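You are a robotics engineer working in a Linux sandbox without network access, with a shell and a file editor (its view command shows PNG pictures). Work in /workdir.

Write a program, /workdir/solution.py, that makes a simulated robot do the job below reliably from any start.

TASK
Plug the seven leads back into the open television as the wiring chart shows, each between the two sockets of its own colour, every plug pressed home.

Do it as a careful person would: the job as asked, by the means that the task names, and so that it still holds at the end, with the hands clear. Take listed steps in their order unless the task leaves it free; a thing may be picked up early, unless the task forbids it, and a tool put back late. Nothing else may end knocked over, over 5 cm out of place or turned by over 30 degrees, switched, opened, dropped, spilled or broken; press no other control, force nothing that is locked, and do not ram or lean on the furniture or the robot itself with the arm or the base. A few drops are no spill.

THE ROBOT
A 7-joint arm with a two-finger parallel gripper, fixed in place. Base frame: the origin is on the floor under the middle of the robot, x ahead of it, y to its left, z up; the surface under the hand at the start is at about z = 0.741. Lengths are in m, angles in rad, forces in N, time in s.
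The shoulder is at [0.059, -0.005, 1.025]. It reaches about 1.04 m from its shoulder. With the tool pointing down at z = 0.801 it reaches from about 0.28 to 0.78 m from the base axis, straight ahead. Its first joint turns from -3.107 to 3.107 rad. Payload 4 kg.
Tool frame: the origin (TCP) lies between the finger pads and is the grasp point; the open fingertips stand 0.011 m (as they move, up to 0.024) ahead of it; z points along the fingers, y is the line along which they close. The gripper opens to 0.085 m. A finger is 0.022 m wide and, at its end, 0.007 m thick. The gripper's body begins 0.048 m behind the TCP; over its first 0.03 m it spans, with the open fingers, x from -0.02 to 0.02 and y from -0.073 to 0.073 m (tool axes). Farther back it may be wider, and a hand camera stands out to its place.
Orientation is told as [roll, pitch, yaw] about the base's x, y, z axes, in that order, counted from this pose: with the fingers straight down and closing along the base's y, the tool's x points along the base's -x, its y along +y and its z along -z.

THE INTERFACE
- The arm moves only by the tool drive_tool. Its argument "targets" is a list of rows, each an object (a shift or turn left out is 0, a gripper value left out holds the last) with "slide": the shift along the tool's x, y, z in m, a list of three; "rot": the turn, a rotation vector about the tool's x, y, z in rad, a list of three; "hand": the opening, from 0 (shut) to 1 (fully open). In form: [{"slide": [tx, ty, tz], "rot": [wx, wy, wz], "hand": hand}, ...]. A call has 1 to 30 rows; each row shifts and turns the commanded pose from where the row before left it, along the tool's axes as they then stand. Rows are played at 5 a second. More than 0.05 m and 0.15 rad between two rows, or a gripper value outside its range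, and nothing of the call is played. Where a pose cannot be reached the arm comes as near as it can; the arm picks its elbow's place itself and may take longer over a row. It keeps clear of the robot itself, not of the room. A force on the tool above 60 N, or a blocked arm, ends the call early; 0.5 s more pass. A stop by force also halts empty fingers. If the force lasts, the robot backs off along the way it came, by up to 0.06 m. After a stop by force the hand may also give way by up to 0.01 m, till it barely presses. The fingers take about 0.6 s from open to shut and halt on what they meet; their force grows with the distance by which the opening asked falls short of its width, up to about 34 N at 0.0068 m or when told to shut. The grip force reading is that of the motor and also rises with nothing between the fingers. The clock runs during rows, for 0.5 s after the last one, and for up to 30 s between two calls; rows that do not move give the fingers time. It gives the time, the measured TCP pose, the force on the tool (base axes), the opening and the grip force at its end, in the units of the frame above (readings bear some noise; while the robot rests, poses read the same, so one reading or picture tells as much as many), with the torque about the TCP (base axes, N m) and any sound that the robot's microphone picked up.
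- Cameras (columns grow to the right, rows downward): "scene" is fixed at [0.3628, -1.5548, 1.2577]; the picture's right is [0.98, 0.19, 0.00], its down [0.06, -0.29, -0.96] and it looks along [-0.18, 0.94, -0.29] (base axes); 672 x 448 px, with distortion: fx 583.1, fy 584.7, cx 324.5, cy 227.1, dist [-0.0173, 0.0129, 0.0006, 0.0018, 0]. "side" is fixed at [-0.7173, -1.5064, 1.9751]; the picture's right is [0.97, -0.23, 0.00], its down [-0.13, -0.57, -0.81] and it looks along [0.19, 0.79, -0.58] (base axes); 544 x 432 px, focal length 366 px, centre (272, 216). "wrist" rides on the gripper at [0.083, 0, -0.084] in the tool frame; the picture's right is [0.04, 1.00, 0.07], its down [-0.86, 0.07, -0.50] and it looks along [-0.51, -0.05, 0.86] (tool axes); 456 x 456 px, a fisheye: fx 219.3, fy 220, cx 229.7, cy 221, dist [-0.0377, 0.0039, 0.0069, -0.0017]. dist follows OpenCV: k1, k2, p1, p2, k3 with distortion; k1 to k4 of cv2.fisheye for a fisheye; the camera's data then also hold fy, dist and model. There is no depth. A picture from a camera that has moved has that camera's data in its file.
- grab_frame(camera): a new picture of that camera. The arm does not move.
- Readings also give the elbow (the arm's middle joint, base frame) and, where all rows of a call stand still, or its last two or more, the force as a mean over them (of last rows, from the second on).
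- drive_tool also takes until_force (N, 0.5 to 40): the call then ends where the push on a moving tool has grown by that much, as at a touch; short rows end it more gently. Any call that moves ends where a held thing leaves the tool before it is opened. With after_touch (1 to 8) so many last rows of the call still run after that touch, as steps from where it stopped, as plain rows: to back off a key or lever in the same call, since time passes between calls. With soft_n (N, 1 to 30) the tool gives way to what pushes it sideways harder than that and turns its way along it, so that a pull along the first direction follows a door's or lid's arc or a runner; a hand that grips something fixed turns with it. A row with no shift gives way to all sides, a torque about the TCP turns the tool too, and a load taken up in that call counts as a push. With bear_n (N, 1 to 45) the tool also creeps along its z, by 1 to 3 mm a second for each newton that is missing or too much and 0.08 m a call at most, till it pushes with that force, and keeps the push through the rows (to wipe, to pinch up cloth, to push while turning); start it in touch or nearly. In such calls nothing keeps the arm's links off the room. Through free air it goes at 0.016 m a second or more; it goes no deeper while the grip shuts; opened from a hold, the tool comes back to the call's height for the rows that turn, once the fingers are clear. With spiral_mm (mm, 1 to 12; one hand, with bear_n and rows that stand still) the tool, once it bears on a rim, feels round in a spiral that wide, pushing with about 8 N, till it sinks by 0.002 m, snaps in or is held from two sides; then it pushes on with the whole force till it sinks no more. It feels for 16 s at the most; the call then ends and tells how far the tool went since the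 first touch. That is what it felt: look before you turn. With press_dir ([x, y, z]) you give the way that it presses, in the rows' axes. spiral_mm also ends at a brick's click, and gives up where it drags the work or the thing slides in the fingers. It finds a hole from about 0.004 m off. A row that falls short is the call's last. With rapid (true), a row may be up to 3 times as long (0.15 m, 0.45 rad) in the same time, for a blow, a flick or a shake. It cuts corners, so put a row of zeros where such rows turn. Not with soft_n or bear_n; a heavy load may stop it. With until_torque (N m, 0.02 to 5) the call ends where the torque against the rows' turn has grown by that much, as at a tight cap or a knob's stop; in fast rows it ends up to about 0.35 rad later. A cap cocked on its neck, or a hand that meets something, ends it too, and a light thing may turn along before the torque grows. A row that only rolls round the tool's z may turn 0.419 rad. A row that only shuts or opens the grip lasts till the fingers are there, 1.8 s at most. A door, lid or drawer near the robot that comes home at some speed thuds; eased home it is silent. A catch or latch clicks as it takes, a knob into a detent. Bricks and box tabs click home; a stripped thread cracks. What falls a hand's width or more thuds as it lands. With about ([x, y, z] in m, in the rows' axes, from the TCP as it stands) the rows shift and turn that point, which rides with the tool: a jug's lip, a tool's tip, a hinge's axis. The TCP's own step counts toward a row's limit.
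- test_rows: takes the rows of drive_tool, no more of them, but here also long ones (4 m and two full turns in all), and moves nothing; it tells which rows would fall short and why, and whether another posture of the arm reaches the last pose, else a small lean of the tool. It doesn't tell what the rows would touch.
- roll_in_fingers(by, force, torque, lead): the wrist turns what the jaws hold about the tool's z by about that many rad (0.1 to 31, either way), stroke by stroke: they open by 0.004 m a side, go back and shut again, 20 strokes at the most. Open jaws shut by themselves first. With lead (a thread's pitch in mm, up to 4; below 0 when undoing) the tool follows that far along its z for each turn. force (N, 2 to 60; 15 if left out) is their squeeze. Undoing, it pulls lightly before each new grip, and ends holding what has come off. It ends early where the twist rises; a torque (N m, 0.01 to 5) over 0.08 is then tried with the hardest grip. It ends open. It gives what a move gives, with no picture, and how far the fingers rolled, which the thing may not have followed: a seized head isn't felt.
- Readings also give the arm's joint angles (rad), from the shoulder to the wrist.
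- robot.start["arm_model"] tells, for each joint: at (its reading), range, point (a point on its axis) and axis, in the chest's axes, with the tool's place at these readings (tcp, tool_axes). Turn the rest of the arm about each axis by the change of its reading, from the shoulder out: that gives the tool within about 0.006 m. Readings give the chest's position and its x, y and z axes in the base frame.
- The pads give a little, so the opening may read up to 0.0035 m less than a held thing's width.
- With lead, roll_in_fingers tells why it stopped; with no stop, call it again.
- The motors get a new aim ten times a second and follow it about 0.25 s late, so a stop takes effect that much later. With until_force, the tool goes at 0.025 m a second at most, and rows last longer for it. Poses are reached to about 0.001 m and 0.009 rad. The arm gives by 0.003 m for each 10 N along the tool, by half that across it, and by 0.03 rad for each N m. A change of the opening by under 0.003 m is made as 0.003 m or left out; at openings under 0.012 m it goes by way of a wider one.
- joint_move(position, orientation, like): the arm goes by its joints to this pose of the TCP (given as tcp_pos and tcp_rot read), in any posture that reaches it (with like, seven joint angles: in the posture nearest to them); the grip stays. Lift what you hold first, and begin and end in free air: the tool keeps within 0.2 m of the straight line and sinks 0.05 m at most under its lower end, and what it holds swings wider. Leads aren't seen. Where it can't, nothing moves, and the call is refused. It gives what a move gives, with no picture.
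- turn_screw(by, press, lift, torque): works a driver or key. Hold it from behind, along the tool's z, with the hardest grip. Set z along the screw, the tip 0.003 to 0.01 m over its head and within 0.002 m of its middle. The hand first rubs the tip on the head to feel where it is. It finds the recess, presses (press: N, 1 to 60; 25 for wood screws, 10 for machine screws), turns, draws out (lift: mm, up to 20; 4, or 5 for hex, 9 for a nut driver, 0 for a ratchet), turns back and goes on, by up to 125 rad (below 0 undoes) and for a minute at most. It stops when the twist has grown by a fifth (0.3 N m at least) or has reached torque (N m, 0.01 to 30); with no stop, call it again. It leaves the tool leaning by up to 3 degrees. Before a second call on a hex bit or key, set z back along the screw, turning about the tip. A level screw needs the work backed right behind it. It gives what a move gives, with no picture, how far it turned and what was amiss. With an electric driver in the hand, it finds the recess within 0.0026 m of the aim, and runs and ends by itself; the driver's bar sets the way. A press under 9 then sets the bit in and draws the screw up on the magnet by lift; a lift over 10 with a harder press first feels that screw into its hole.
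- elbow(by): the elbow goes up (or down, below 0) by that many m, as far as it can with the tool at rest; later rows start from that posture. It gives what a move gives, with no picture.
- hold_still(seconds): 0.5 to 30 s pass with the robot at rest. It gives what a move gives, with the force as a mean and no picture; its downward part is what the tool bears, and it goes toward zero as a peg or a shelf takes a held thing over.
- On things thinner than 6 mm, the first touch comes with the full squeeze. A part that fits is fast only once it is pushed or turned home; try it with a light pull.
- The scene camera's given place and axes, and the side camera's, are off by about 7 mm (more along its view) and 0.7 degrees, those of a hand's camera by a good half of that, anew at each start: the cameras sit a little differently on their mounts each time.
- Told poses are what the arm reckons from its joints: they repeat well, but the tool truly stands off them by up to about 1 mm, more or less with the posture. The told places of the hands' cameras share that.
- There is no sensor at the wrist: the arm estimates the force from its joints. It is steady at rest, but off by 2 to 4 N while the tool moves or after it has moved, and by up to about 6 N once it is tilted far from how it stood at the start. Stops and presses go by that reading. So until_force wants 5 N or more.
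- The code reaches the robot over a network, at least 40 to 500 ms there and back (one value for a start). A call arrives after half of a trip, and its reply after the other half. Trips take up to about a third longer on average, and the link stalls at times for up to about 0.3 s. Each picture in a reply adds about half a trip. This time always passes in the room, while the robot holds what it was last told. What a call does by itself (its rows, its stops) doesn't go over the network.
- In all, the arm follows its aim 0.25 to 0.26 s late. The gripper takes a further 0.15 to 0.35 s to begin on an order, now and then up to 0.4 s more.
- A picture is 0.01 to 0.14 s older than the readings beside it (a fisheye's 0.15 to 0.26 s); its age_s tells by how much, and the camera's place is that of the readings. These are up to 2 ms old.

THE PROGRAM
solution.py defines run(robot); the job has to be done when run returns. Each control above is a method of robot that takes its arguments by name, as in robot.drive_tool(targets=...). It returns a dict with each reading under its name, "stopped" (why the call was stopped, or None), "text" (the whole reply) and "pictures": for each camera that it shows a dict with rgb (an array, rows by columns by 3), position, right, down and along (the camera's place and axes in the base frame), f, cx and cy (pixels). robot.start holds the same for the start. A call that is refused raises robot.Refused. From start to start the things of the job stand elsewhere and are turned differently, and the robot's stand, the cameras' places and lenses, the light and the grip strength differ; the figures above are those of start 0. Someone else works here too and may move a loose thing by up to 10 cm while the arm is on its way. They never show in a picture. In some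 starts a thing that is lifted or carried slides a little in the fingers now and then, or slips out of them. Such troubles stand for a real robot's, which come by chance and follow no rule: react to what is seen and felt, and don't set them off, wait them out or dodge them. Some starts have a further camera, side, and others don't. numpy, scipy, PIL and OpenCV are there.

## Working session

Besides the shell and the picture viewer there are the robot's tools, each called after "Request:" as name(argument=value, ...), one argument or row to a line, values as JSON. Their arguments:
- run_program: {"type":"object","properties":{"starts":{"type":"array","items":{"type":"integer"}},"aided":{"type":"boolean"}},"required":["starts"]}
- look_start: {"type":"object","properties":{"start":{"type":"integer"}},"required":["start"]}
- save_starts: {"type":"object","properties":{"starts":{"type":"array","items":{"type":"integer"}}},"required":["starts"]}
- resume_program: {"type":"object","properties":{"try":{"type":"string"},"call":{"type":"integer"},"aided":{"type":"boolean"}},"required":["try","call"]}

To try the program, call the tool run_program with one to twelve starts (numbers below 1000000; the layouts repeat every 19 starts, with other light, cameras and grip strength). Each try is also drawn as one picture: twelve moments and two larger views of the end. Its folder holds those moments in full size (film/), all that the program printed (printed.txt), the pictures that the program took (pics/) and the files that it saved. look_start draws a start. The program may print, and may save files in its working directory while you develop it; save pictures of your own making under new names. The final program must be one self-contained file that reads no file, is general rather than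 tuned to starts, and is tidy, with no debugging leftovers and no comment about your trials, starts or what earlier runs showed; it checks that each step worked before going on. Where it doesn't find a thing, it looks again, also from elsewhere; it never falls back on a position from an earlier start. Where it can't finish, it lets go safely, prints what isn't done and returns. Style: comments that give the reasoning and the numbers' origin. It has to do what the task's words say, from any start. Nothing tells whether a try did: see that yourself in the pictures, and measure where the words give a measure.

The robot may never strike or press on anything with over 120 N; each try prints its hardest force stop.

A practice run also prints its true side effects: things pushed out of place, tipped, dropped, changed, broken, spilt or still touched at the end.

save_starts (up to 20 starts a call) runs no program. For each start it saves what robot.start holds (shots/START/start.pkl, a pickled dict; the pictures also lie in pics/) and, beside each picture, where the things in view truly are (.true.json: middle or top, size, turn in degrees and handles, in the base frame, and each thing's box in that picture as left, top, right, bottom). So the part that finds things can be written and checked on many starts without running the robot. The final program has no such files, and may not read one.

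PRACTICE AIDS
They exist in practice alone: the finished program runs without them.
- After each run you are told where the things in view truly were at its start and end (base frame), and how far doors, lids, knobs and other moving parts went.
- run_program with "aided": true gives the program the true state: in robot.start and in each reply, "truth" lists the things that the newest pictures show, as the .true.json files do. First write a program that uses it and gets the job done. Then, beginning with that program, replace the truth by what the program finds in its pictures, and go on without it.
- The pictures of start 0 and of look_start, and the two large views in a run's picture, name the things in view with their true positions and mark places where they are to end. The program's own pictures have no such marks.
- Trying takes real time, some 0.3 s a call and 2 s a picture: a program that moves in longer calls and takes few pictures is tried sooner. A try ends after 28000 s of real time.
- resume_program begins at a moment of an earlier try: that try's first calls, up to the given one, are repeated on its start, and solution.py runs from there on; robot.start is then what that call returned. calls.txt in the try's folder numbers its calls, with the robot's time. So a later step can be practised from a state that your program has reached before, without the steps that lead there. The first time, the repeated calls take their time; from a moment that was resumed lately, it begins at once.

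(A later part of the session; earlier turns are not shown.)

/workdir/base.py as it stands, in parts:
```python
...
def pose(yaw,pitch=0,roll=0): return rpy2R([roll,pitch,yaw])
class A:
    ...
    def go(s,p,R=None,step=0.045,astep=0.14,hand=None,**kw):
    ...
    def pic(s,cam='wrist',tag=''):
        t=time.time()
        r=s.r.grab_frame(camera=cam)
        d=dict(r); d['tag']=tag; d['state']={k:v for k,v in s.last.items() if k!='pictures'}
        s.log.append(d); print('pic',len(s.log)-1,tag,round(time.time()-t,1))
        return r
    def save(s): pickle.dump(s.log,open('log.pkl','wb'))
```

```bash
cd /workdir; ls -R runs/002_start0 | head -70; cut -c1-260 runs/002_start0/printed.txt; cat runs/002_start0/calls.txt | cut -c1-200 | head
```

```text
runs/002_start0:
calls.txt
film
film.png
log.pkl
pics
printed.txt
solution.py

runs/002_start0/film:
00_0s.png
01_6s.png
02_6s.png
03_13s.png
04_18s.png
05_18s.png
06_26s.png
07_26s.png
08_31s.png
09_38s.png
10_38s.png
11_38s.png

runs/002_start0/pics:
000_scene.json
000_scene.png
000_side.json
000_side.png
000_wrist.json
000_wrist.png
002_wrist.json
002_wrist.png
004_wrist.json
004_wrist.png
007_wrist.json
007_wrist.png
009_wrist.json
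009_wrist.png
012_wrist.json
012_wrist.png
014_wrist.json
014_wrist.png
017_wrist.json
017_wrist.png
019_wrist.json
019_wrist.png
025_wrist.json
025_wrist.png
027_wrist.json
027_wrist.png
029_wrist.json
029_wrist.png
032_wrist.json
032_wrist.png
go [ 0.48 -0.13  1.02] err [ 0.1 -0.2  1. ] [ 0.007 -0.004  0.   ] None F [-1.3, -0.7, 0.2] q [0.044, 0.614, 0.539, 1.204, -0.145, 1.709, -2.679] t 1.3 0.5 []
time_s: 1.3
tcp_pos: [0.4801, -0.1302, 1.021]
tcp_rot: [-0.007, 0.346, 0.0]
ft_force: [-1.3, -0.7, 0.2]
wrist_torque: [0.19, -0.28, 0.08]
grip_width: 0.0851
finger_force: 0.0
joint angles: [0.044, 0.614, 0.539, 1.204, -0.145, 1.709, -2.679]
elbow: [0.3049, 0.0049, 1.3668]
joints allow a turn about the tool's z of: [0.873, -6.283]
chest position: [-0.0002, -0.0001, 1.0248]
chest axes: [[1.0, 0.0, 0.0], [0.0, 1.0, 0.0], [0.0, 0.0, 1.0]]
dict_keys(['stopped', 'text', 'time_s', 'tcp_pos', 'tcp_rot', 'ft_force', 'wrist_torque', 'grip_width', 'finger_force', 'joint angles', 'elbow', "joints allow a turn about the tool's z of", 'chest position', 'chest axes', 'truth', 'pictures'])
pic 0  0.7
taken dict_keys(['stopped', 'text', 'taken', 'truth', 'pictures'])
[{'name': 'brown lead', 'centre': [0.448, 0.144, 0.744], 'corners': [[0.555, 0.119, 0.747], [0.341, 0.17, 0.747], [0.341, 0.17, 0.747], [0.555, 0.119, 0.747]], 'top_z': 0.747}, {'name': 'brown plug', 'centre': [0.325, 0.174, 0.747], 'size': [0.018, 0.012, 0.02
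go [ 0.45 -0.24  0.84] err [-1.2  1.4 -1.6] [-0.01   0.008  0.   ] None F [-1.9, -0.9, -0.2] q [-0.201, 0.742, 0.487, 1.58, -0.243, 1.077, -2.405] t 3.4 0.9 []
pic 1  0.6
go [ 0.5  -0.02  0.84] err [ 1.2 -0.6 -0.9] [ 0.002 -0.001  0.002] None F [-0.6, 0.4, -0.4] q [0.241, 0.716, 0.459, 1.618, -0.3, 1.084, -2.826] t 6.2 1.1 []
pic 2  0.8
[{'name': 'brown lead', 'centre': [0.448, 0.144, 0.744], 'corners': [[0.555, 0.119, 0.747], [0.341, 0.17, 0.747], [0.341, 0.17, 0.747], [0.555, 0.119, 0.747]], 'top_z': 0.747}, {'name': 'brown plug', 'centre': [0.325, 0.174, 0.747], 'size': [0.018, 0.012, 0.02
go [ 0.36 -0.16  0.82] err [-0.2  0.6  0.3] [-0.    -0.004 -0.003] None F [-1.8, -0.6, 0.5] q [-0.169, 0.471, 0.429, 2.187, -0.374, 0.55, -2.262] t 9.1 1.0 []
pic 3  0.5
go [ 0.4  -0.16  0.82] err [-0.1 -0.1 -0.3] [-0.005  0.002  0.003] None F [-1.5, 0.0, -0.6] q [-0.443, 0.508, -0.003, 2.053, 0.01, 0.583, -1.141] t 12.8 1.3 []
pic 4  0.8
go [0.45 0.2  0.85] err [-1.3 -0.9  0.8] [ 0.005  0.004 -0.003] None F [-1.3, 0.4, 0.5] q [0.473, 0.539, 0.0, 1.831, 0.007, 0.768, -2.047] t 16.5 1.4 []
pic 5  0.6
go [0.439 0.24  0.775] err [ 0.6  0.2 -0.5] [-0.     0.002  0.002] None F [-0.5, 1.2, -0.8] q [0.571, 0.707, 0.012, 1.84, -0.012, 0.595, -2.124] t 18.0 0.5 []
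pic 6  0.7
[{'name': 'brown lead', 'centre': [0.448, 0.144, 0.744], 'corners': [[0.555, 0.119, 0.747], [0.341, 0.17, 0.747], [0.341, 0.17, 0.747], [0.555, 0.119, 0.747]], 'top_z': 0.747}, {'name': 'brown plug', 'centre': [0.325, 0.174, 0.747], 'size': [0.018, 0.012, 0.02
go [0.45  0.211 0.775] err [ 0.5  1.  -0.5] [-0.002 -0.001  0.004] None F [-0.3, -1.8, -2.1] q [0.703, 0.67, -0.014, 2.281, -1.033, -0.382, -2.791] t 22.3 1.7 []
pic 7  0.6
go [0.45  0.211 0.9  ] err [0.  0.  0.2] [ 0.     0.002 -0.003] None F [-1.2, 0.5, -0.6] q [1.192, 0.693, 1.129, 1.768, -0.688, 1.141, -2.979] t 25.7 1.3 []
go [ 0.33 -0.42  0.9 ] err [-1.  -0.9 -0.7] [-0.003  0.004 -0.004] None F [-1.6, 0.6, -0.5] q [-0.447, 0.747, 0.974, 1.56, -0.648, 1.19, -1.592] t 29.6 1.9 []
go [ 0.33 -0.41  0.78] err [ 1.4  0.7 -0.1] [ 0.    -0.004  0.002] None F [-1.6, 0.0, -0.4] q [-0.49, 0.897, 0.836, 1.71, -0.822, 0.922, -1.473] t 30.9 0.6 []
pic 8  0.7
[{'name': 'brown plug', 'centre': [0.325, 0.174, 0.747], 'size': [0.018, 0.012, 0.028], 'yaw': -104.0, 'tilt': 90, 'foot_top_z': [0.741, 0.753]}, {'name': 'pink lead', 'centre': [0.473, 0.243, 0.744], 'corners': [[0.579, 0.221, 0.747], [0.579, 0.221, 0.747], [
go [ 0.53 -0.45  0.78] err [-1.  -0.6 -0.8] [-0.     0.005  0.005] None F [-0.6, -0.7, -1.0] q [-0.452, 1.173, 0.85, 0.979, -0.803, 1.281, -1.986] t 33.0 0.8 []
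pic 9  0.6
grip 0.0 27.0 [-1.0, -0.9, 0.2] None
pic 10  0.5
grip 0.0179 0.0 [-1.1, -0.9, 0.2] None
pic 11  0.7
1 1.3 s drive_tool
2 1.5 s grab_frame
3 3.4 s drive_tool
4 3.6 s grab_frame
5 6.2 s drive_tool
6 6.5 s grab_frame
7 9.1 s drive_tool
8 9.4 s grab_frame
9 12.8 s drive_tool
10 13.0 s grab_frame
```

View /workdir/runs/002_start0/film.png

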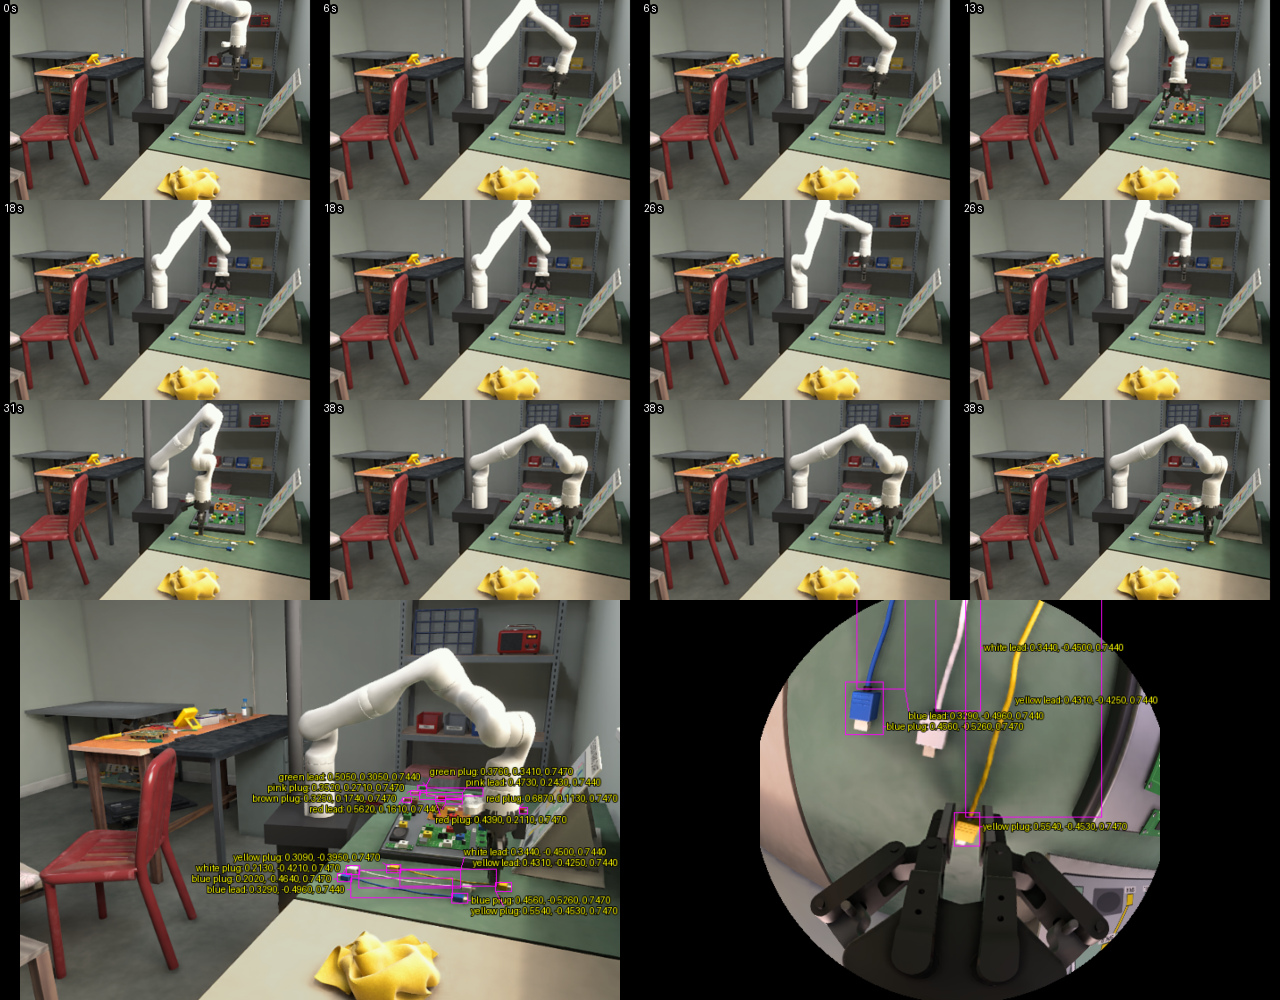

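```bash
cd /workdir; cat > mont.py <<'EOF'
import sys,cv2,numpy as np,pickle
def mont(ims,cols,out,scale=1):
    ims=[cv2.resize(i,None,fx=scale,fy=scale,interpolation=cv2.INTER_CUBIC) if scale!=1 else i for i in ims]
    h=max(i.shape[0] for i in ims);w=max(i.shape[1] for i in ims)
    rows=(len(ims)+cols-1)//cols
    M=np.zeros((rows*h,cols*w,3),np.uint8)
    for k,i in enumerate(ims): M[k//cols*h:k//cols*h+i.shape[0],k%cols*w:k%cols*w+i.shape[1]]=i
    cv2.imwrite(out,M[:,:,::-1])
if __name__=='__main__':
    L=pickle.load(open(sys.argv[1]+'/log.pkl','rb'))
    idx=eval(sys.argv[2]); 
    mont([list(L[i]['pictures'].values())[0]['rgb'] for i in idx if i<len(L)],int(sys.argv[3]),sys.argv[5] if len(sys.argv)>5 else 'v/m.png',float(sys.argv[4]))
EOF
python3 mont.py runs/002_start0 "[0,1,2,3]" 2 2 v/m.png; python3 mont.py runs/002_start0 "[4,6,7,8]" 2 2 v/m2.png
```

```text
(no output)
```

View /workdir/v/m.png

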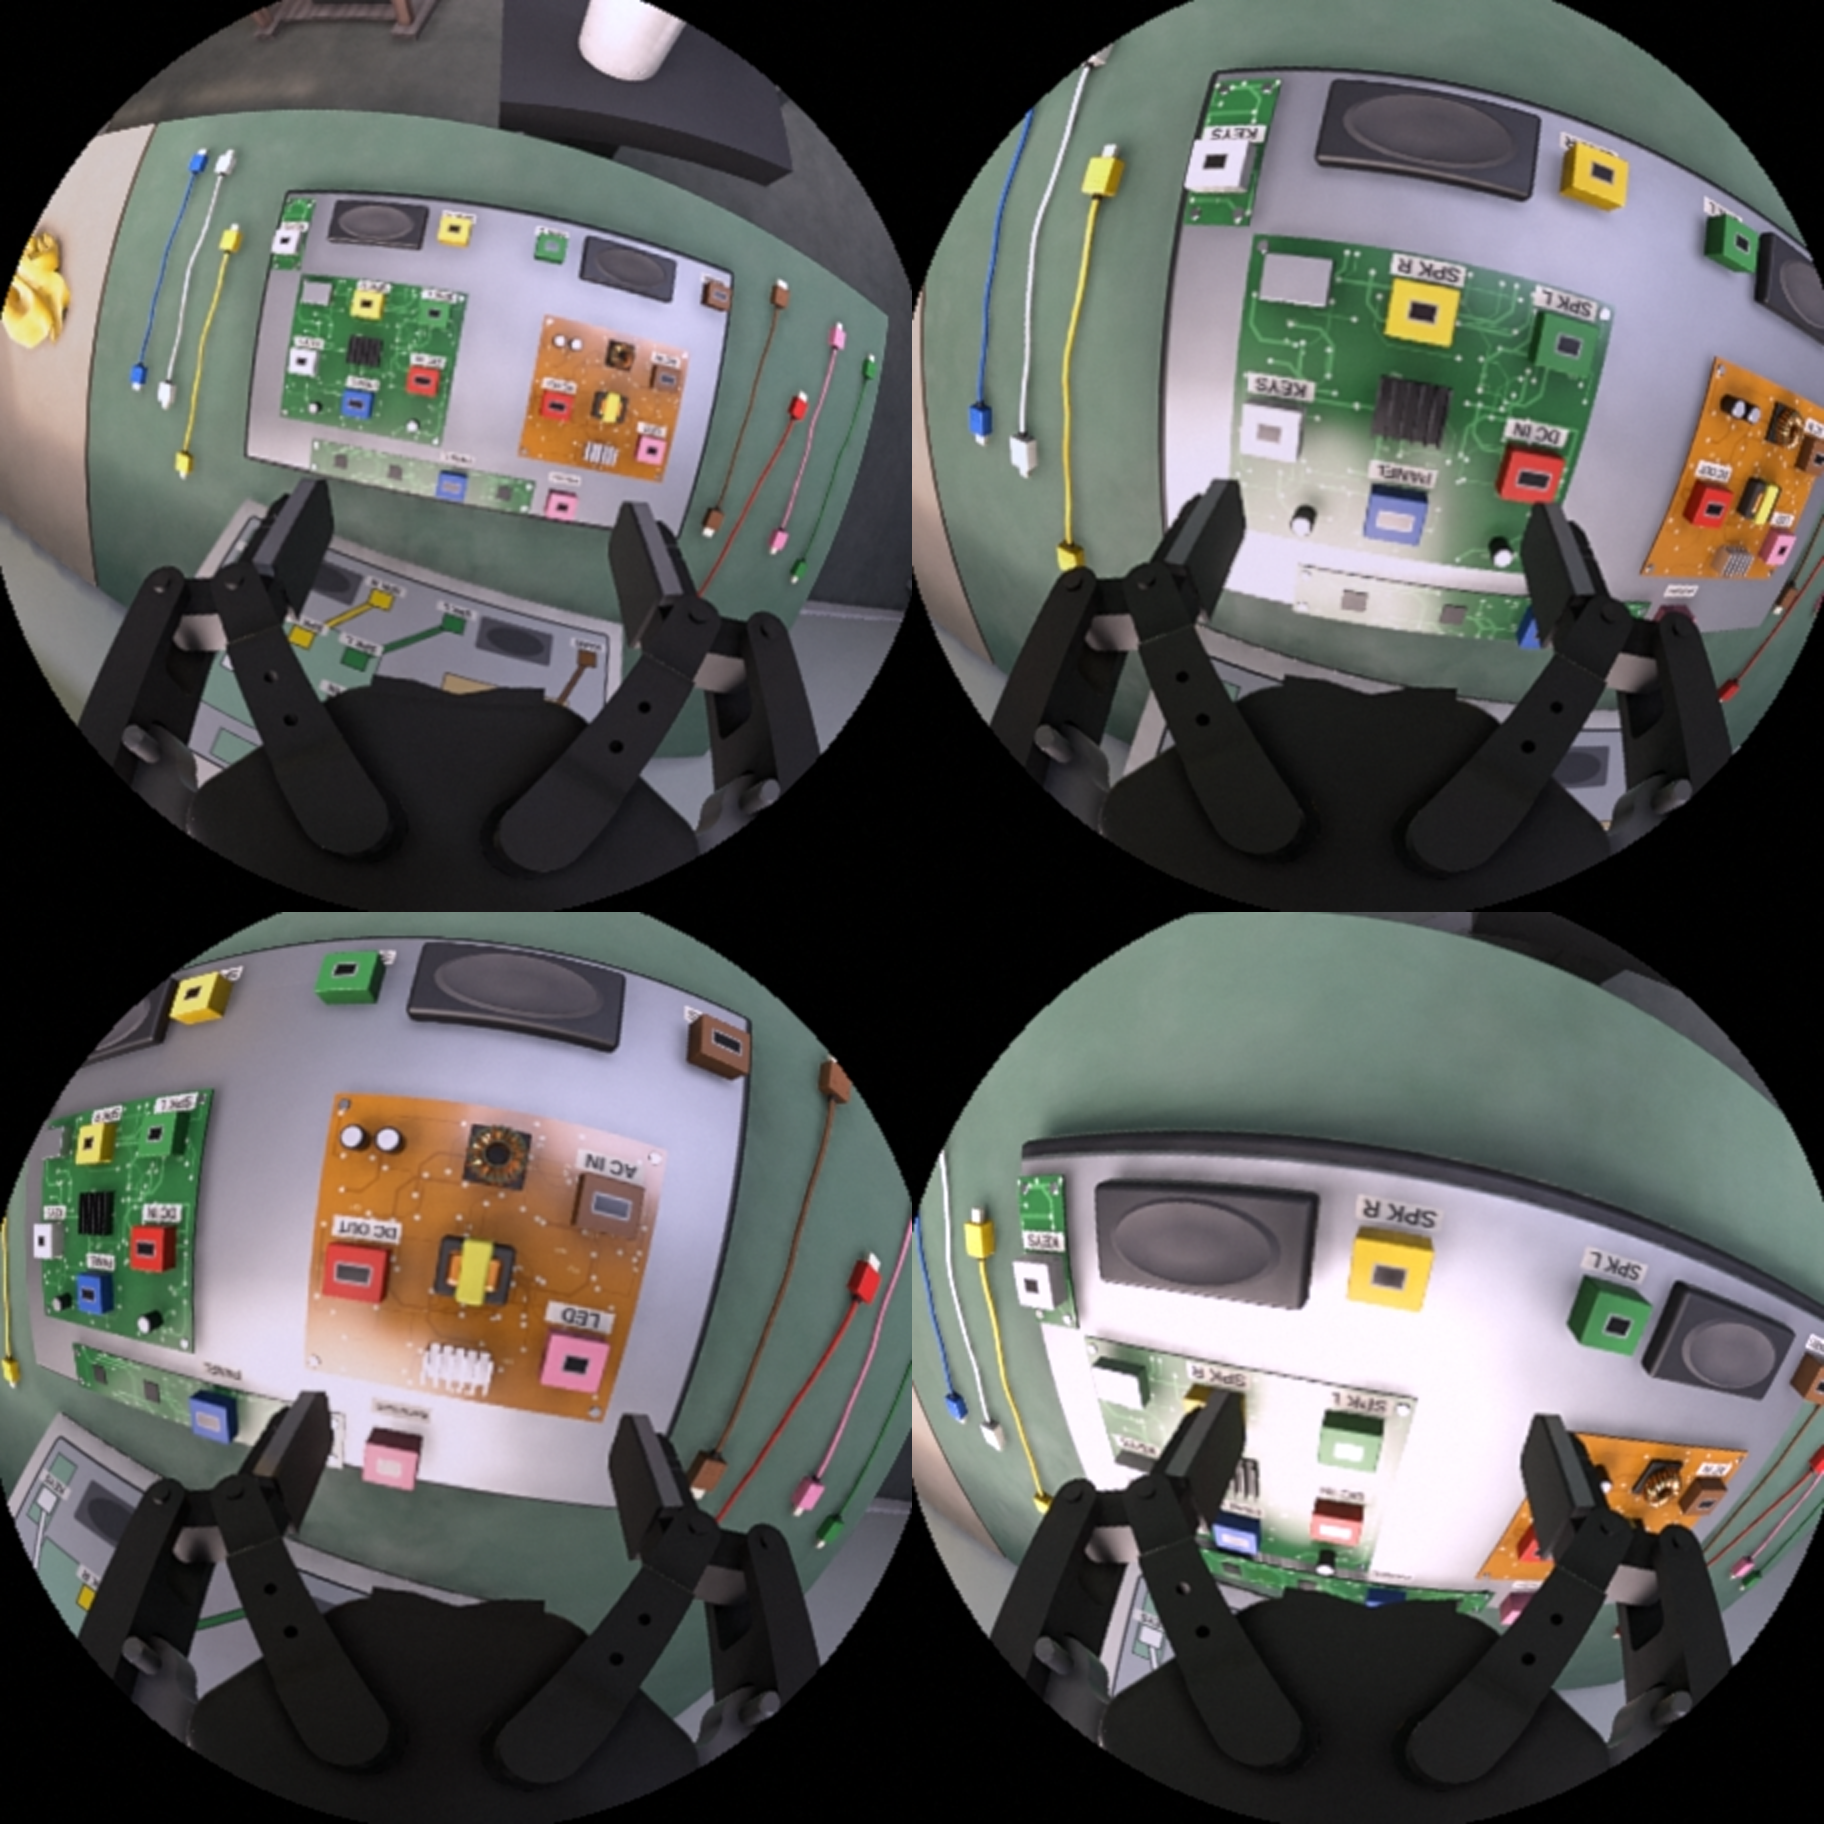

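View /workdir/v/m2.png

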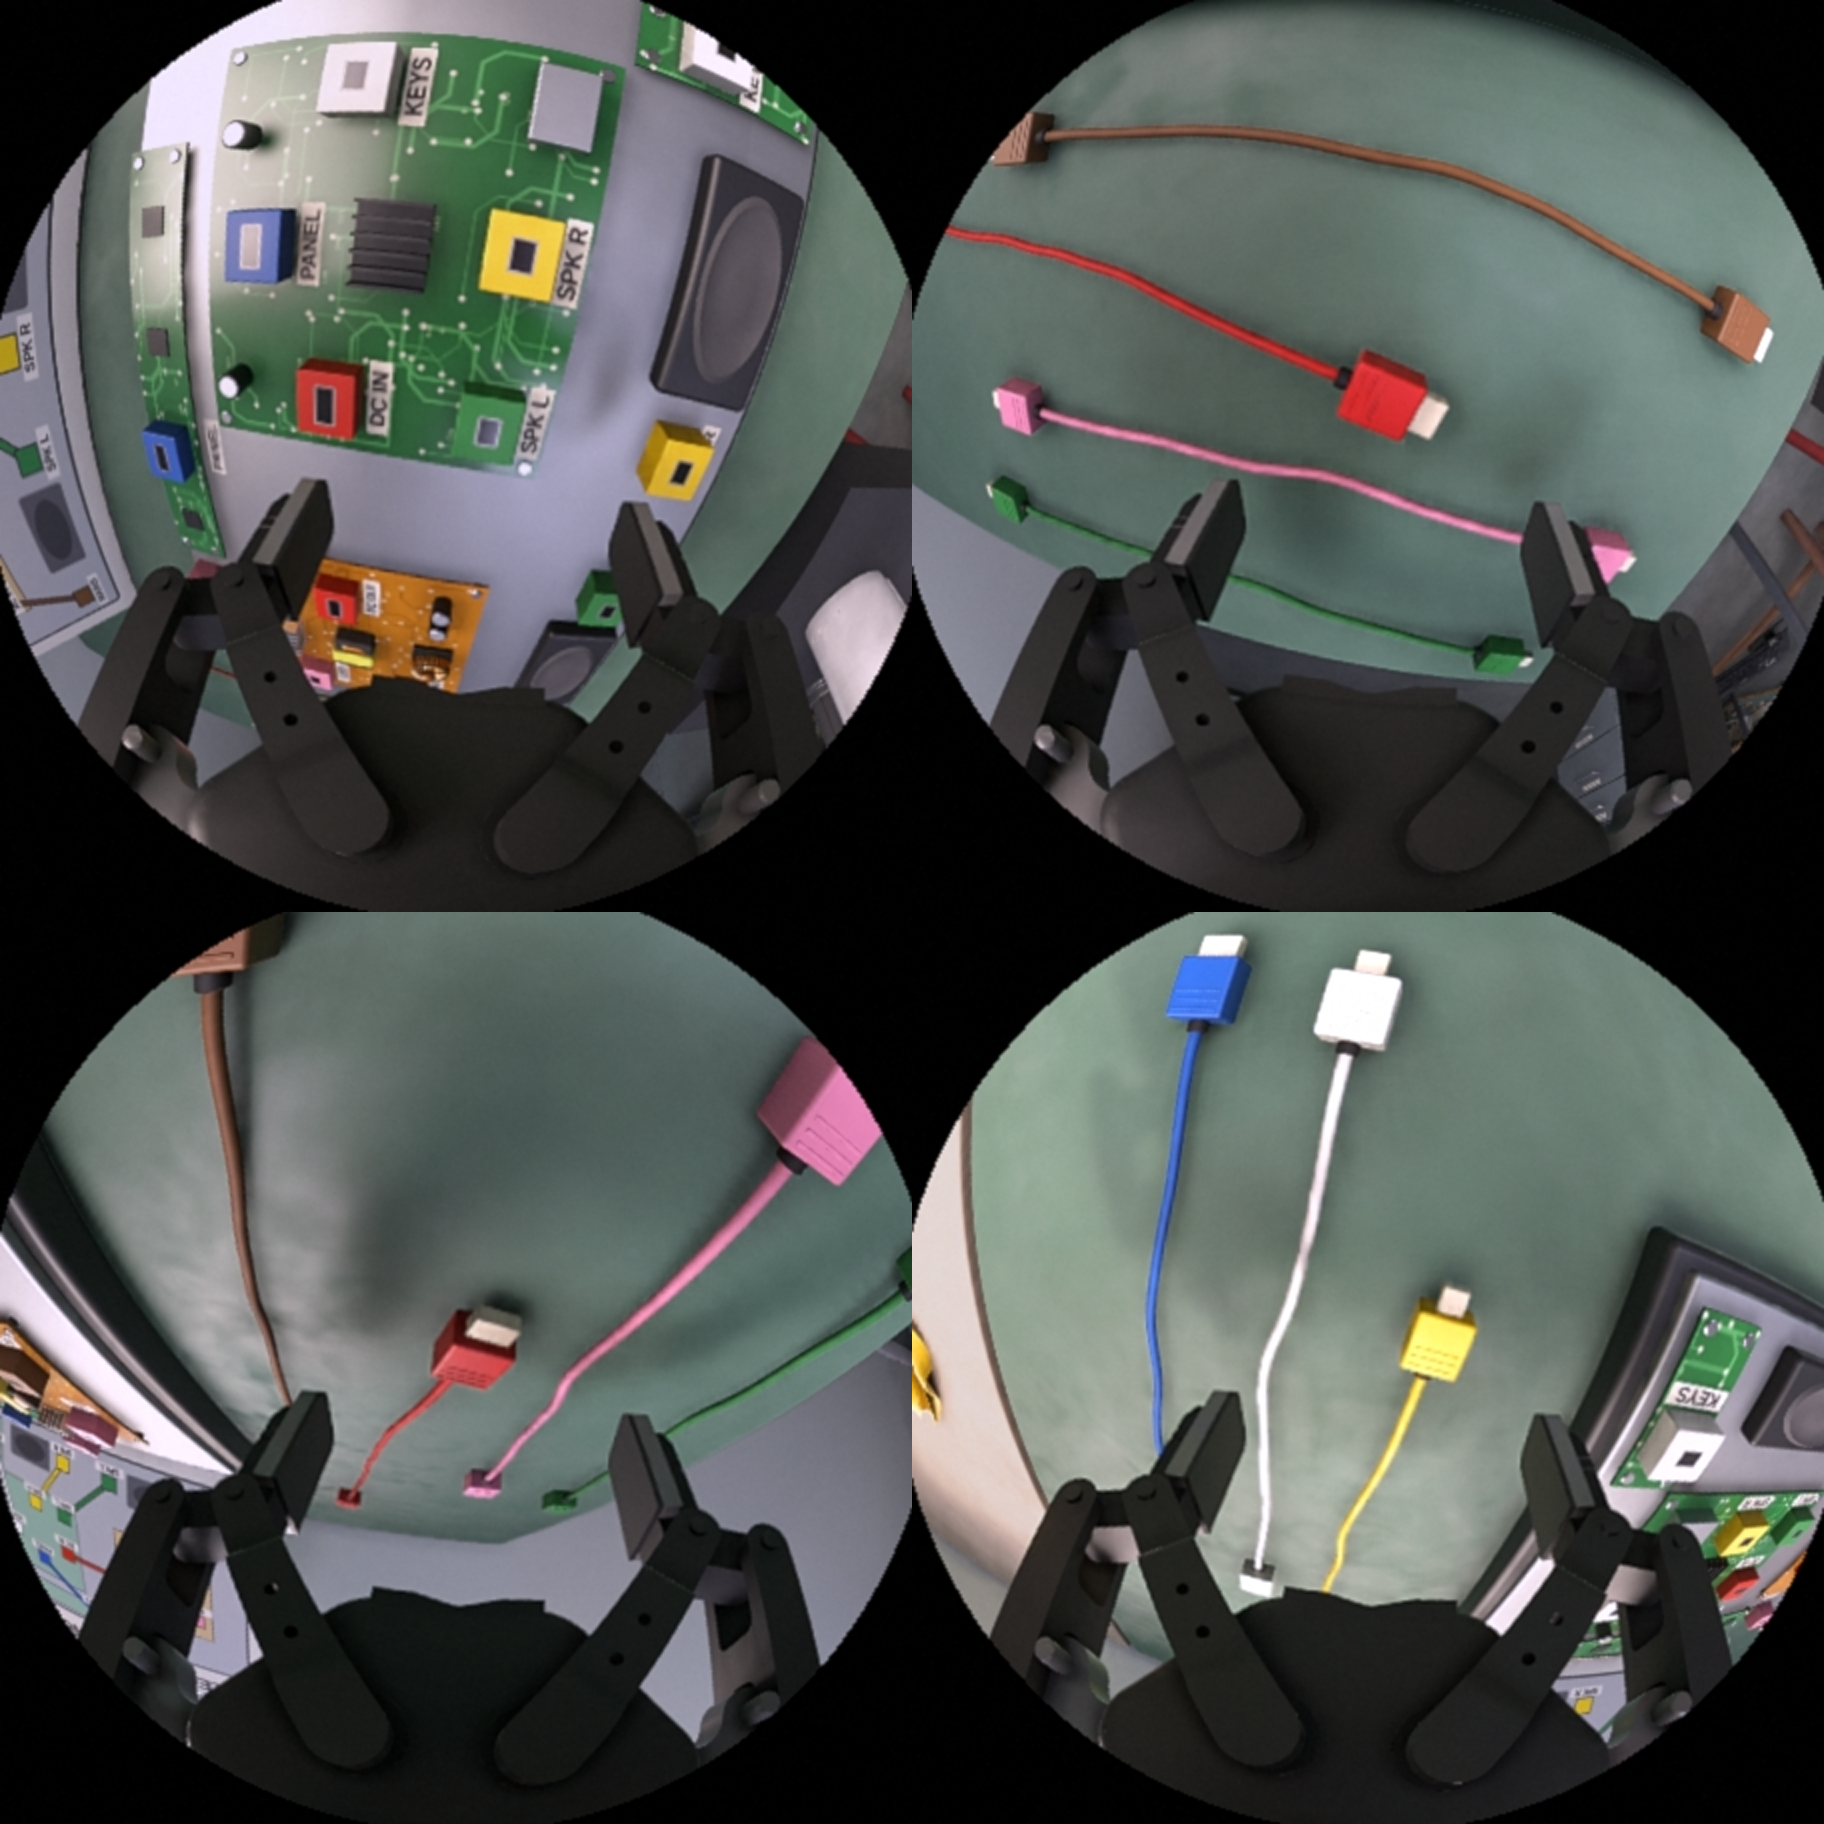

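```bash
cd /workdir; cat base.py > solution.py; cat >> solution.py <<'EOF'
def view(a,target,dist,yaw,pitch,roll=0):
    R=pose(yaw,pitch,roll)
    cam=np.array([0.083,0,-0.084]); d=np.array([-0.3,0,0.954])
    p=np.array(target)-R@(cam+d*dist)
    a.go(p,R); a.last=a.r.drive_tool(targets=[{}]); a.pic()
def run(robot):
    a=A(robot)
    c=np.array([0.45,-0.13,0.77])
    view(a,c,0.36,0,0.3)
    for y in (-0.13,0,0.13):
        view(a,c+[0.06,y,0],0.19,0,0.3)
        view(a,c+[-0.06,y,0],0.19,0,0.3)
    view(a,c,0.22,0,0.8)
    view(a,c+[0,0.1,0],0.22,0,-0.2)
    view(a,c+[0,-0.1,0],0.22,0,-0.2)
    for y in (-0.13,0,0.13):
        view(a,c+[0.0,y,0],0.2,1.57,0.3)
    view(a,c+[0,0.1,0],0.22,1.57,0.9)
    view(a,c+[0,-0.1,0],0.22,1.57,-0.4)
    view(a,c,0.25,3.1,0.3)
    view(a,c+[0,0.1,0],0.22,3.1,0.9)
    view(a,c+[0,-0.1,0],0.22,3.1,0.9)
    a.pic('scene')
    view(a,c,0.25,1.57,0.)
    view(a,c+[0,-0.4,0],0.25,0,0.)
    a.pic('scene')
    a.save()
EOF
```

```text
(no output)
```

Request:
run_program(
  starts=[0,1,2],
  aided=true,
)

```text
start 0: the program ran to its end; ended at 78 s after 62 calls; force stops 0; side effects: none; picture: runs/003_start0/film.png
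truly, at the start (base frame, m): brown lead middle [0.448, 0.144, 0.744]; brown plug middle [0.325, 0.174, 0.747], turned -104.0 degrees; brown plug middle [0.57, 0.115, 0.747], turned -104.0 degrees; pink lead middle [0.473, 0.243, 0.744]; pink plug middle [0.352, 0.271, 0.747], turned -102.0 degrees; pink plug middle [0.594, 0.218, 0.747], turned -102.0 degrees; red lead middle [0.562, 0.161, 0.744]; red plug middle [0.439, 0.211, 0.747], turned -112.0 degrees; red plug middle [0.687, 0.113, 0.747], turned -112.0 degrees; blue lead middle [0.329, -0.496, 0.744]; blue plug middle [0.202, -0.464, 0.747], turned -104.0 degrees; blue plug middle [0.456, -0.526, 0.747], turned -104.0 degrees; green lead middle [0.505, 0.305, 0.744]; green plug middle [0.376, 0.341, 0.747], turned -105.0 degrees; green plug middle [0.635, 0.272, 0.747], turned -105.0 degrees; yellow lead middle [0.431, -0.425, 0.744]
truly, at the end (base frame, m): brown plug middle [0.325, 0.174, 0.747], turned -104.0 degrees; pink lead middle [0.473, 0.243, 0.744]; pink plug middle [0.352, 0.271, 0.747], turned -102.0 degrees; pink plug middle [0.594, 0.218, 0.747], turned -102.0 degrees; red lead middle [0.562, 0.161, 0.744]; red plug middle [0.439, 0.211, 0.747], turned -112.0 degrees; red plug middle [0.687, 0.113, 0.747], turned -112.0 degrees; blue lead middle [0.329, -0.496, 0.744]; blue plug middle [0.202, -0.464, 0.747], turned -104.0 degrees; blue plug middle [0.456, -0.526, 0.747], turned -104.0 degrees; green lead middle [0.505, 0.305, 0.744]; green plug middle [0.376, 0.341, 0.747], turned -105.0 degrees; green plug middle [0.635, 0.272, 0.747], turned -105.0 degrees; yellow lead middle [0.431, -0.425, 0.744]; yellow plug middle [0.309, -0.395, 0.747], turned -103.0 degrees; yellow plug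 middle [0.554, -0.453, 0.747], turned -103.0 degrees
436 0.     0.8552] err [0.3 0.2 0.5] [ 0.002 -0.     0.   ] None F [0.3, -1.1, -0.2] q [0.309, 0.654, 0.48, 1.712, -0.271, 1.154, -2.864] t 24.1 0.9 []
pic 6  0.6
go [ 0.5521 -0.13    0.8455] err [-10.8  12.2   0.7] [-0.002 -0.044 -0.001] None F [-0.5, -1.5, -0.6] q [-0.086, 1.262, 0.349, 0.592, -0.127, 2.049, -2.833] t 28.4 1.3 []
pic 7  0.6
go [ 0.4417 -0.03    0.8967] err [-0.1 -0.1  0.2] [ 0.003 -0.002  0.002] None F [0.7, 0.2, -1.6] q [0.424, 0.288, 0.641, 2.155, -0.375, 0.581, -2.667] t 32.2 1.1 []
pic 8  0.6
go [ 0.4417 -0.23    0.8967] err [-0.7 -0.2 -1.3] [0.002 0.001 0.002] None F [-0.5, 0.5, -0.5] q [-0.187, 0.436, 0.597, 1.937, -0.553, 0.759, -2.03] t 35.4 0.9 []
pic 9  0.6
go [ 0.45   -0.2065  0.8652] err [ 0.7  0.1 -0.2] [ 0.001 -0.005  0.001] None F [-2.2, 1.2, -0.9] q [0.028, 0.513, 0.449, 1.936, 0.103, 0.634, -1.295] t 39.9 1.3 []
pic 10  0.7
go [ 0.45   -0.0765  0.8652] err [-0.1  0.4  1.2] [0.005 0.002 0.001] None F [-1.1, 0.3, -1.1] q [0.384, 0.482, 0.473, 1.997, 0.138, 0.696, -1.637] t 42.5 0.6 []
pic 11  0.5
go [0.45   0.0535 0.8652] err [ 0.4 -0.7  0.6] [-0.002  0.    -0.001] None F [-1.0, 0.7, -1.6] q [0.665, 0.529, 0.447, 1.904, 0.094, 0.838, -1.902] t 46.0 0.9 []
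pic 12  0.5
go [0.4501 0.0792 0.8349] err [ 0.1 -0.4  0.6] [ 0.005  0.006 -0.001] None F [-2.2, -1.3, -0.6] q [1.051, 0.97, 0.599, 1.663, 0.283, 1.152, -2.302] t 49.8 0.7 []
pic 13  0.6
go [ 0.45   -0.2634  0.8926] err [-0.6  0.1 -1.1] [-0.     0.    -0.001] None F [-1.4, 1.2, -0.8] q [-0.735, 0.723, 0.082, 1.398, -0.339, 1.335, -0.635] t 54.9 1.7 []
pic 14  0.8
go [ 0.3967 -0.1278  0.9152] err [ 0.6 -0.1  0.1] [-0.005  0.002 -0.003] None F [-0.5, -0.5, -2.4] q [-0.742, 0.159, -0.305, 2.241, -0.145, 0.473, 0.527] t 60.1 1.4 []
pic 15  0.6
go [ 0.3409 -0.0255  0.8349] err [ 38.4 -68.5  54.9] [ 0.005 -0.403  0.001] None F [-0.7, -0.1, -3.2] q [-1.288, 0.229, -0.918, 2.529, -0.543, 0.009, 0.929] t 63.4 0.9 []
pic 16  0.5
go [ 0.3409 -0.2255  0.8349] err [ 38.8 129.2  54.7] [ 0.007 -0.403  0.001] None F [-1.4, 1.0, -3.2] q [-1.293, 0.232, -0.915, 2.525, -0.538, 0.012, 0.932] t 66.3 0.7 []
pic 17  0.6
pic 18  0.6
go [ 0.45   -0.122   0.9245] err [-0.5 -0.6  0.4] [ 0.002 -0.002  0.003] None F [-2.2, -0.3, -1.1] q [0.086, 0.396, 0.536, 1.836, -0.243, 0.974, -1.019] t 71.6 1.5 []
pic 19  0.6
go [ 0.458  -0.53    0.9245] err [-0.4  0.1 -0.6] [-0.003  0.002  0.004] None F [-0.3, 0.9, -0.8] q [-0.705, 1.038, 0.798, 0.689, -0.665, 1.583, -1.967] t 76.0 1.3 []
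pic 20  0.5
pic 21  0.6

start 1: the program ran to its end; ended at 50 s after 62 calls; force stops 0; side effects: none; picture: runs/003_start1/film.png
truly, at the start (base frame, m): brown lead middle [0.527, 0.06, 0.748]; brown plug middle [0.403, 0.08, 0.75], turned -99.0 degrees; brown plug middle [0.652, 0.042, 0.75], turned -99.0 degrees; pink lead middle [0.602, 0.135, 0.748]; pink plug middle [0.482, 0.166, 0.75], turned -104.0 degrees; pink plug middle [0.723, 0.107, 0.75], turned -104.0 degrees; red lead middle [0.65, 0.077, 0.747]; red plug middle [0.526, 0.126, 0.75], turned -111.0 degrees; red plug middle [0.775, 0.029, 0.75], turned -111.0 degrees; blue lead middle [0.414, -0.548, 0.747]; blue plug middle [0.284, -0.565, 0.75], turned -85.0 degrees; blue plug middle [0.544, -0.527, 0.75], turned -82.0 degrees; green lead middle [0.654, 0.182, 0.747]; green plug middle [0.526, 0.221, 0.75], turned -106.0 degrees; green plug middle [0.783, 0.146, 0.75], turned -106.0 degrees; yellow lead middle [0.458, -0.48, 0.748]
truly, at the end (base frame, m): brown lead middle [0.527, 0.06, 0.748]; brown plug middle [0.403, 0.08, 0.75], turned -99.0 degrees; brown plug middle [0.652, 0.042, 0.75], turned -99.0 degrees; pink lead middle [0.602, 0.135, 0.748]; pink plug middle [0.482, 0.166, 0.75], turned -104.0 degrees; pink plug middle [0.723, 0.107, 0.75], turned -104.0 degrees; red lead middle [0.65, 0.077, 0.747]; red plug middle [0.526, 0.126, 0.75], turned -111.0 degrees; red plug middle [0.775, 0.029, 0.75], turned -111.0 degrees; blue lead middle [0.414, -0.548, 0.747]; blue plug middle [0.284, -0.565, 0.75], turned -85.0 degrees; blue plug middle [0.544, -0.527, 0.75], turned -82.0 degrees; green lead middle [0.654, 0.182, 0.747]; green plug middle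 [0.783, 0.146, 0.75], turned -106.0 degrees; yellow lead middle [0.458, -0.48, 0.748]; yellow plug middle [0.333, -0.462, 0.75], turned -98.0 degrees
  0.8552] err [-0.2 -1.1 -0. ] [ 0.003 -0.003 -0.005] None F [2.1, -0.5, 0.2] q [-0.682, 1.15, -1.417, 1.677, 0.927, 1.573, 2.244] t 16.5 0.6 []
pic 6  0.6
go [ 0.5521 -0.13    0.8455] err [-16.3  18.3   1.7] [ 0.001 -0.074  0.002] None F [0.1, 1.1, 0.7] q [-0.337, 1.276, -0.667, 0.675, 0.602, 2.049, 3.061] t 19.5 0.9 []
pic 7  0.6
go [ 0.4417 -0.03    0.8967] err [-0.1  0.5  0.1] [ 0.001 -0.004 -0.004] None F [-0.2, 0.5, -0.9] q [-0.92, 0.503, -1.121, 2.115, 0.757, 0.717, 2.48] t 22.8 1.0 []
pic 8  0.5
go [ 0.4417 -0.23    0.8967] err [-0.7  0.7 -0. ] [ 0.003 -0.001  0.005] None F [-0.3, -0.3, -1.2] q [-1.401, 0.775, -1.265, 1.895, 0.88, 0.934, 2.92] t 26.0 1.0 []
pic 9  0.5
go [ 0.45   -0.2065  0.8652] err [ -6.3 -11.7  18.8] [-0.047 -0.226  0.943] None F [0.1, 0.8, 0.2] q [-1.127, 1.536, -2.068, 1.843, 1.504, 2.053, 3.06] t 29.9 1.0 []
pic 10  0.5
go [ 0.45   -0.0765  0.8652] err [  -6.6 -136.4   17.9] [-0.043 -0.216  0.916] None F [1.6, -0.6, -0.6] q [-1.117, 1.531, -2.059, 1.855, 1.501, 2.051, 3.061] t 31.6 0.4 []
pic 11  0.5
go [0.45   0.0535 0.8652] err [ -3.5 -84.    5.4] [-0.006 -0.069  0.298] None F [-0.1, -0.2, 0.7] q [-0.632, 1.436, -1.902, 1.95, 1.37, 2.049, 3.06] t 34.3 0.8 []
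pic 12  0.7
go [0.4501 0.0792 0.8349] err [ -0.9 -17.3   5.3] [-0.019 -0.103  0.047] None F [1.1, 0.4, 0.0] q [-0.019, 1.286, -1.274, 1.693, 1.276, 2.047, 3.063] t 37.0 0.8 []
pic 13  0.6
go [ 0.45   -0.2634  0.8926] err [ -3.3 301.7 -48.7] [0.022 1.108 0.049] None F [0.8, -1.5, 0.0] q [-0.143, 1.299, -1.393, 1.789, 1.311, 2.051, 3.061] t 38.8 0.4 []
pic 14  0.5
go [ 0.3967 -0.1278  0.9152] err [ 48.9 164.1 -71.3] [-0.744  0.342  1.39 ] None F [0.2, -0.1, -0.7] q [-0.147, 1.297, -1.391, 1.799, 1.312, 2.049, 3.063] t 40.6 0.4 []
pic 15  0.5
go [ 0.3409 -0.0255  0.8349] err [51.6 30.8  4.5] [-0.543 -0.063  0.545] None F [0.7, -0.5, -1.1] q [-0.049, 1.286, -1.396, 2.532, 1.489, 2.047, 2.988] t 43.6 0.9 []
pic 16  0.5
go [ 0.3409 -0.2255  0.8349] err [ 51.6 230.9   4.5] [-0.545 -0.064  0.546] None F [0.7, -0.6, -1.1] q [-0.047, 1.286, -1.395, 2.532, 1.489, 2.047, 2.988] t 45.3 0.4 []
pic 17  0.6
pic 18  0.5
go [ 0.45   -0.122   0.9245] err [-54.2 119.  -78.8] [ 0.329  0.697 -0.641] None F [0.8, -0.4, -2.3] q [-0.155, 1.281, -1.491, 2.505, 1.478, 2.049, 3.067] t 47.2 0.4 []
pic 19  0.5
go [ 0.458  -0.53    0.9245] err [-60.5 495.9 -73.4] [ 0.834  0.288 -1.989] None F [1.0, -0.1, -1.0] q [-0.29, 1.276, -1.543, 2.508, 1.485, 2.051, 3.056] t 49.1 0.5 []
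pic 20  0.5
pic 21  0.5

start 2: the program ran to its end; ended at 75 s after 62 calls; force stops 0; side effects: none; picture: runs/003_start2/film.png
truly, at the start (base frame, m): brown lead middle [0.42, 0.221, 0.734]; brown plug middle [0.297, 0.193, 0.737], turned -77.0 degrees; brown plug middle [0.542, 0.251, 0.737], turned -77.0 degrees; pink lead middle [0.387, 0.296, 0.734]; pink plug middle [0.264, 0.28, 0.737], turned -82.0 degrees; pink plug middle [0.51, 0.314, 0.737], turned -82.0 degrees; red lead middle [0.49, 0.29, 0.734]; red plug middle [0.362, 0.254, 0.737], turned -74.0 degrees; red plug middle [0.618, 0.328, 0.737], turned -74.0 degrees; blue lead middle [0.639, -0.435, 0.734]; blue plug middle [0.525, -0.501, 0.737], turned -59.0 degrees; blue plug middle [0.751, -0.368, 0.737], turned -59.0 degrees; green lead middle [0.534, 0.352, 0.734]; green plug middle [0.401, 0.364, 0.737], turned -95.0 degrees; green plug middle [0.668, 0.342, 0.737], turned -95.0 degrees; yellow lead middle [0.626, -0.28, 0.734]
truly, at the end (base frame, m): pink lead middle [0.387, 0.296, 0.734]; pink plug middle [0.51, 0.314, 0.737], turned -82.0 degrees; red lead middle [0.49, 0.29, 0.734]; red plug middle [0.362, 0.254, 0.737], turned -74.0 degrees; red plug middle [0.618, 0.328, 0.737], turned -74.0 degrees; blue lead middle [0.639, -0.435, 0.734]; blue plug middle [0.525, -0.501, 0.737], turned -59.0 degrees; blue plug middle [0.751, -0.368, 0.737], turned -59.0 degrees; green lead middle [0.534, 0.352, 0.734]; green plug middle [0.401, 0.364, 0.737], turned -95.0 degrees; yellow lead middle [0.626, -0.28, 0.734]; yellow plug middle [0.506, -0.318, 0.737], turned -72.0 degrees; yellow plug middle [0.745, -0.239, 0.737], turned -72.0 degrees; white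 lead middle [0.557, -0.403, 0.734]; white plug middle [0.434, -0.456, 0.737], turned -66.0 degrees; white plug middle [0.679, -0.347, 0.737], turned -66.0 degrees

go [0.4436 0.     0.8552] err [0.6 0.  0.1] [-0.001 -0.     0.002] None F [-0.2, -1.2, -0.1] q [0.463, 0.717, 0.742, 1.717, -0.426, 1.21, -2.705] t 22.3 0.9 []
pic 6  0.7
go [ 0.5521 -0.13    0.8455] err [-10.   11.4   0.7] [-0.002 -0.05  -0.002] None F [0.4, 1.3, 0.2] q [-0.061, 1.267, 0.449, 0.593, -0.201, 2.051, -2.794] t 26.7 1.1 []
pic 7  0.6
go [ 0.4417 -0.03    0.8967] err [0.1 0.9 0.3] [ 0.002 -0.001 -0.002] None F [-0.5, -0.3, -0.5] q [0.473, 0.298, 0.705, 2.154, -0.414, 0.597, -2.623] t 30.6 1.1 []
pic 8  0.5
go [ 0.4417 -0.23    0.8967] err [-0.4 -0.5 -0. ] [-0.001  0.003 -0.004] None F [-2.0, -0.4, -0.6] q [-0.152, 0.447, 0.653, 1.932, -0.581, 0.782, -1.997] t 33.7 0.8 []
pic 9  0.6
go [ 0.45   -0.2065  0.8652] err [ 0.6  0.8 -0.1] [ 0.001 -0.003  0.008] None F [-1.5, -1.5, 0.6] q [0.066, 0.518, 0.499, 1.939, 0.063, 0.63, -1.265] t 38.2 1.4 []
pic 10  0.6
go [ 0.45   -0.0765  0.8652] err [-1.1  0.7  0.4] [0.011 0.005 0.001] None F [-1.8, -2.9, 2.0] q [0.422, 0.487, 0.522, 2.005, 0.11, 0.682, -1.609] t 40.9 0.6 []
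pic 11  0.6
go [0.45   0.0535 0.8652] err [ 0.3 -1.   0.5] [-0.001 -0.001 -0.003] None F [-1.5, -2.4, 0.6] q [0.7, 0.534, 0.497, 1.908, 0.058, 0.833, -1.862] t 44.4 0.9 []
pic 12  0.6
go [0.4501 0.0792 0.8349] err [0.8 0.2 0.8] [-0.004  0.001  0.002] None F [-2.9, -0.3, 2.9] q [1.072, 0.984, 0.648, 1.658, 0.237, 1.147, -2.26] t 48.2 0.8 []
pic 13  0.8
go [ 0.45   -0.2634  0.8926] err [-0.6 -0.2  0.9] [-0.003  0.    -0.003] None F [-0.3, 0.8, -1.3] q [-0.709, 0.721, 0.127, 1.395, -0.361, 1.349, -0.614] t 52.5 1.3 []
pic 14  0.6
go [ 0.3967 -0.1278  0.9152] err [ 0.6 -0.8 -0.2] [-0.004  0.002  0.002] None F [-1.4, -0.6, -1.2] q [-0.696, 0.157, -0.253, 2.243, -0.168, 0.473, 0.546] t 57.1 1.3 []
pic 15  0.6
go [ 0.3409 -0.0255  0.8349] err [ 38.4 -68.5  54.2] [ 0.003 -0.404  0.002] None F [-2.0, -1.7, -0.1] q [-1.271, 0.225, -0.902, 2.529, -0.648, 0.009, 1.028] t 60.5 0.9 []
pic 16  0.5
go [ 0.3409 -0.2255  0.8349] err [ 38.2 128.5  54.4] [ 0.006 -0.398  0.005] None F [-1.7, -0.8, 0.6] q [-1.321, 0.243, -0.942, 2.531, -0.639, -0.003, 1.037] t 63.2 0.6 []
pic 17  0.5
pic 18  0.6
go [ 0.45   -0.122   0.9245] err [-0.4  0.8 -0.5] [-0.002  0.003 -0.001] None F [-1.2, -0.7, 0.2] q [0.134, 0.405, 0.597, 1.84, -0.267, 0.979, -0.997] t 68.6 1.4 []
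pic 19  0.6
go [ 0.458  -0.53    0.9245] err [ 0.5  0.  -1.1] [-0.005  0.005 -0.002] None F [0.3, -0.7, 0.8] q [-0.702, 1.051, 0.831, 0.675, -0.693, 1.599, -1.958] t 73.0 1.2 []
pic 20  0.5
pic 21  0.6
```

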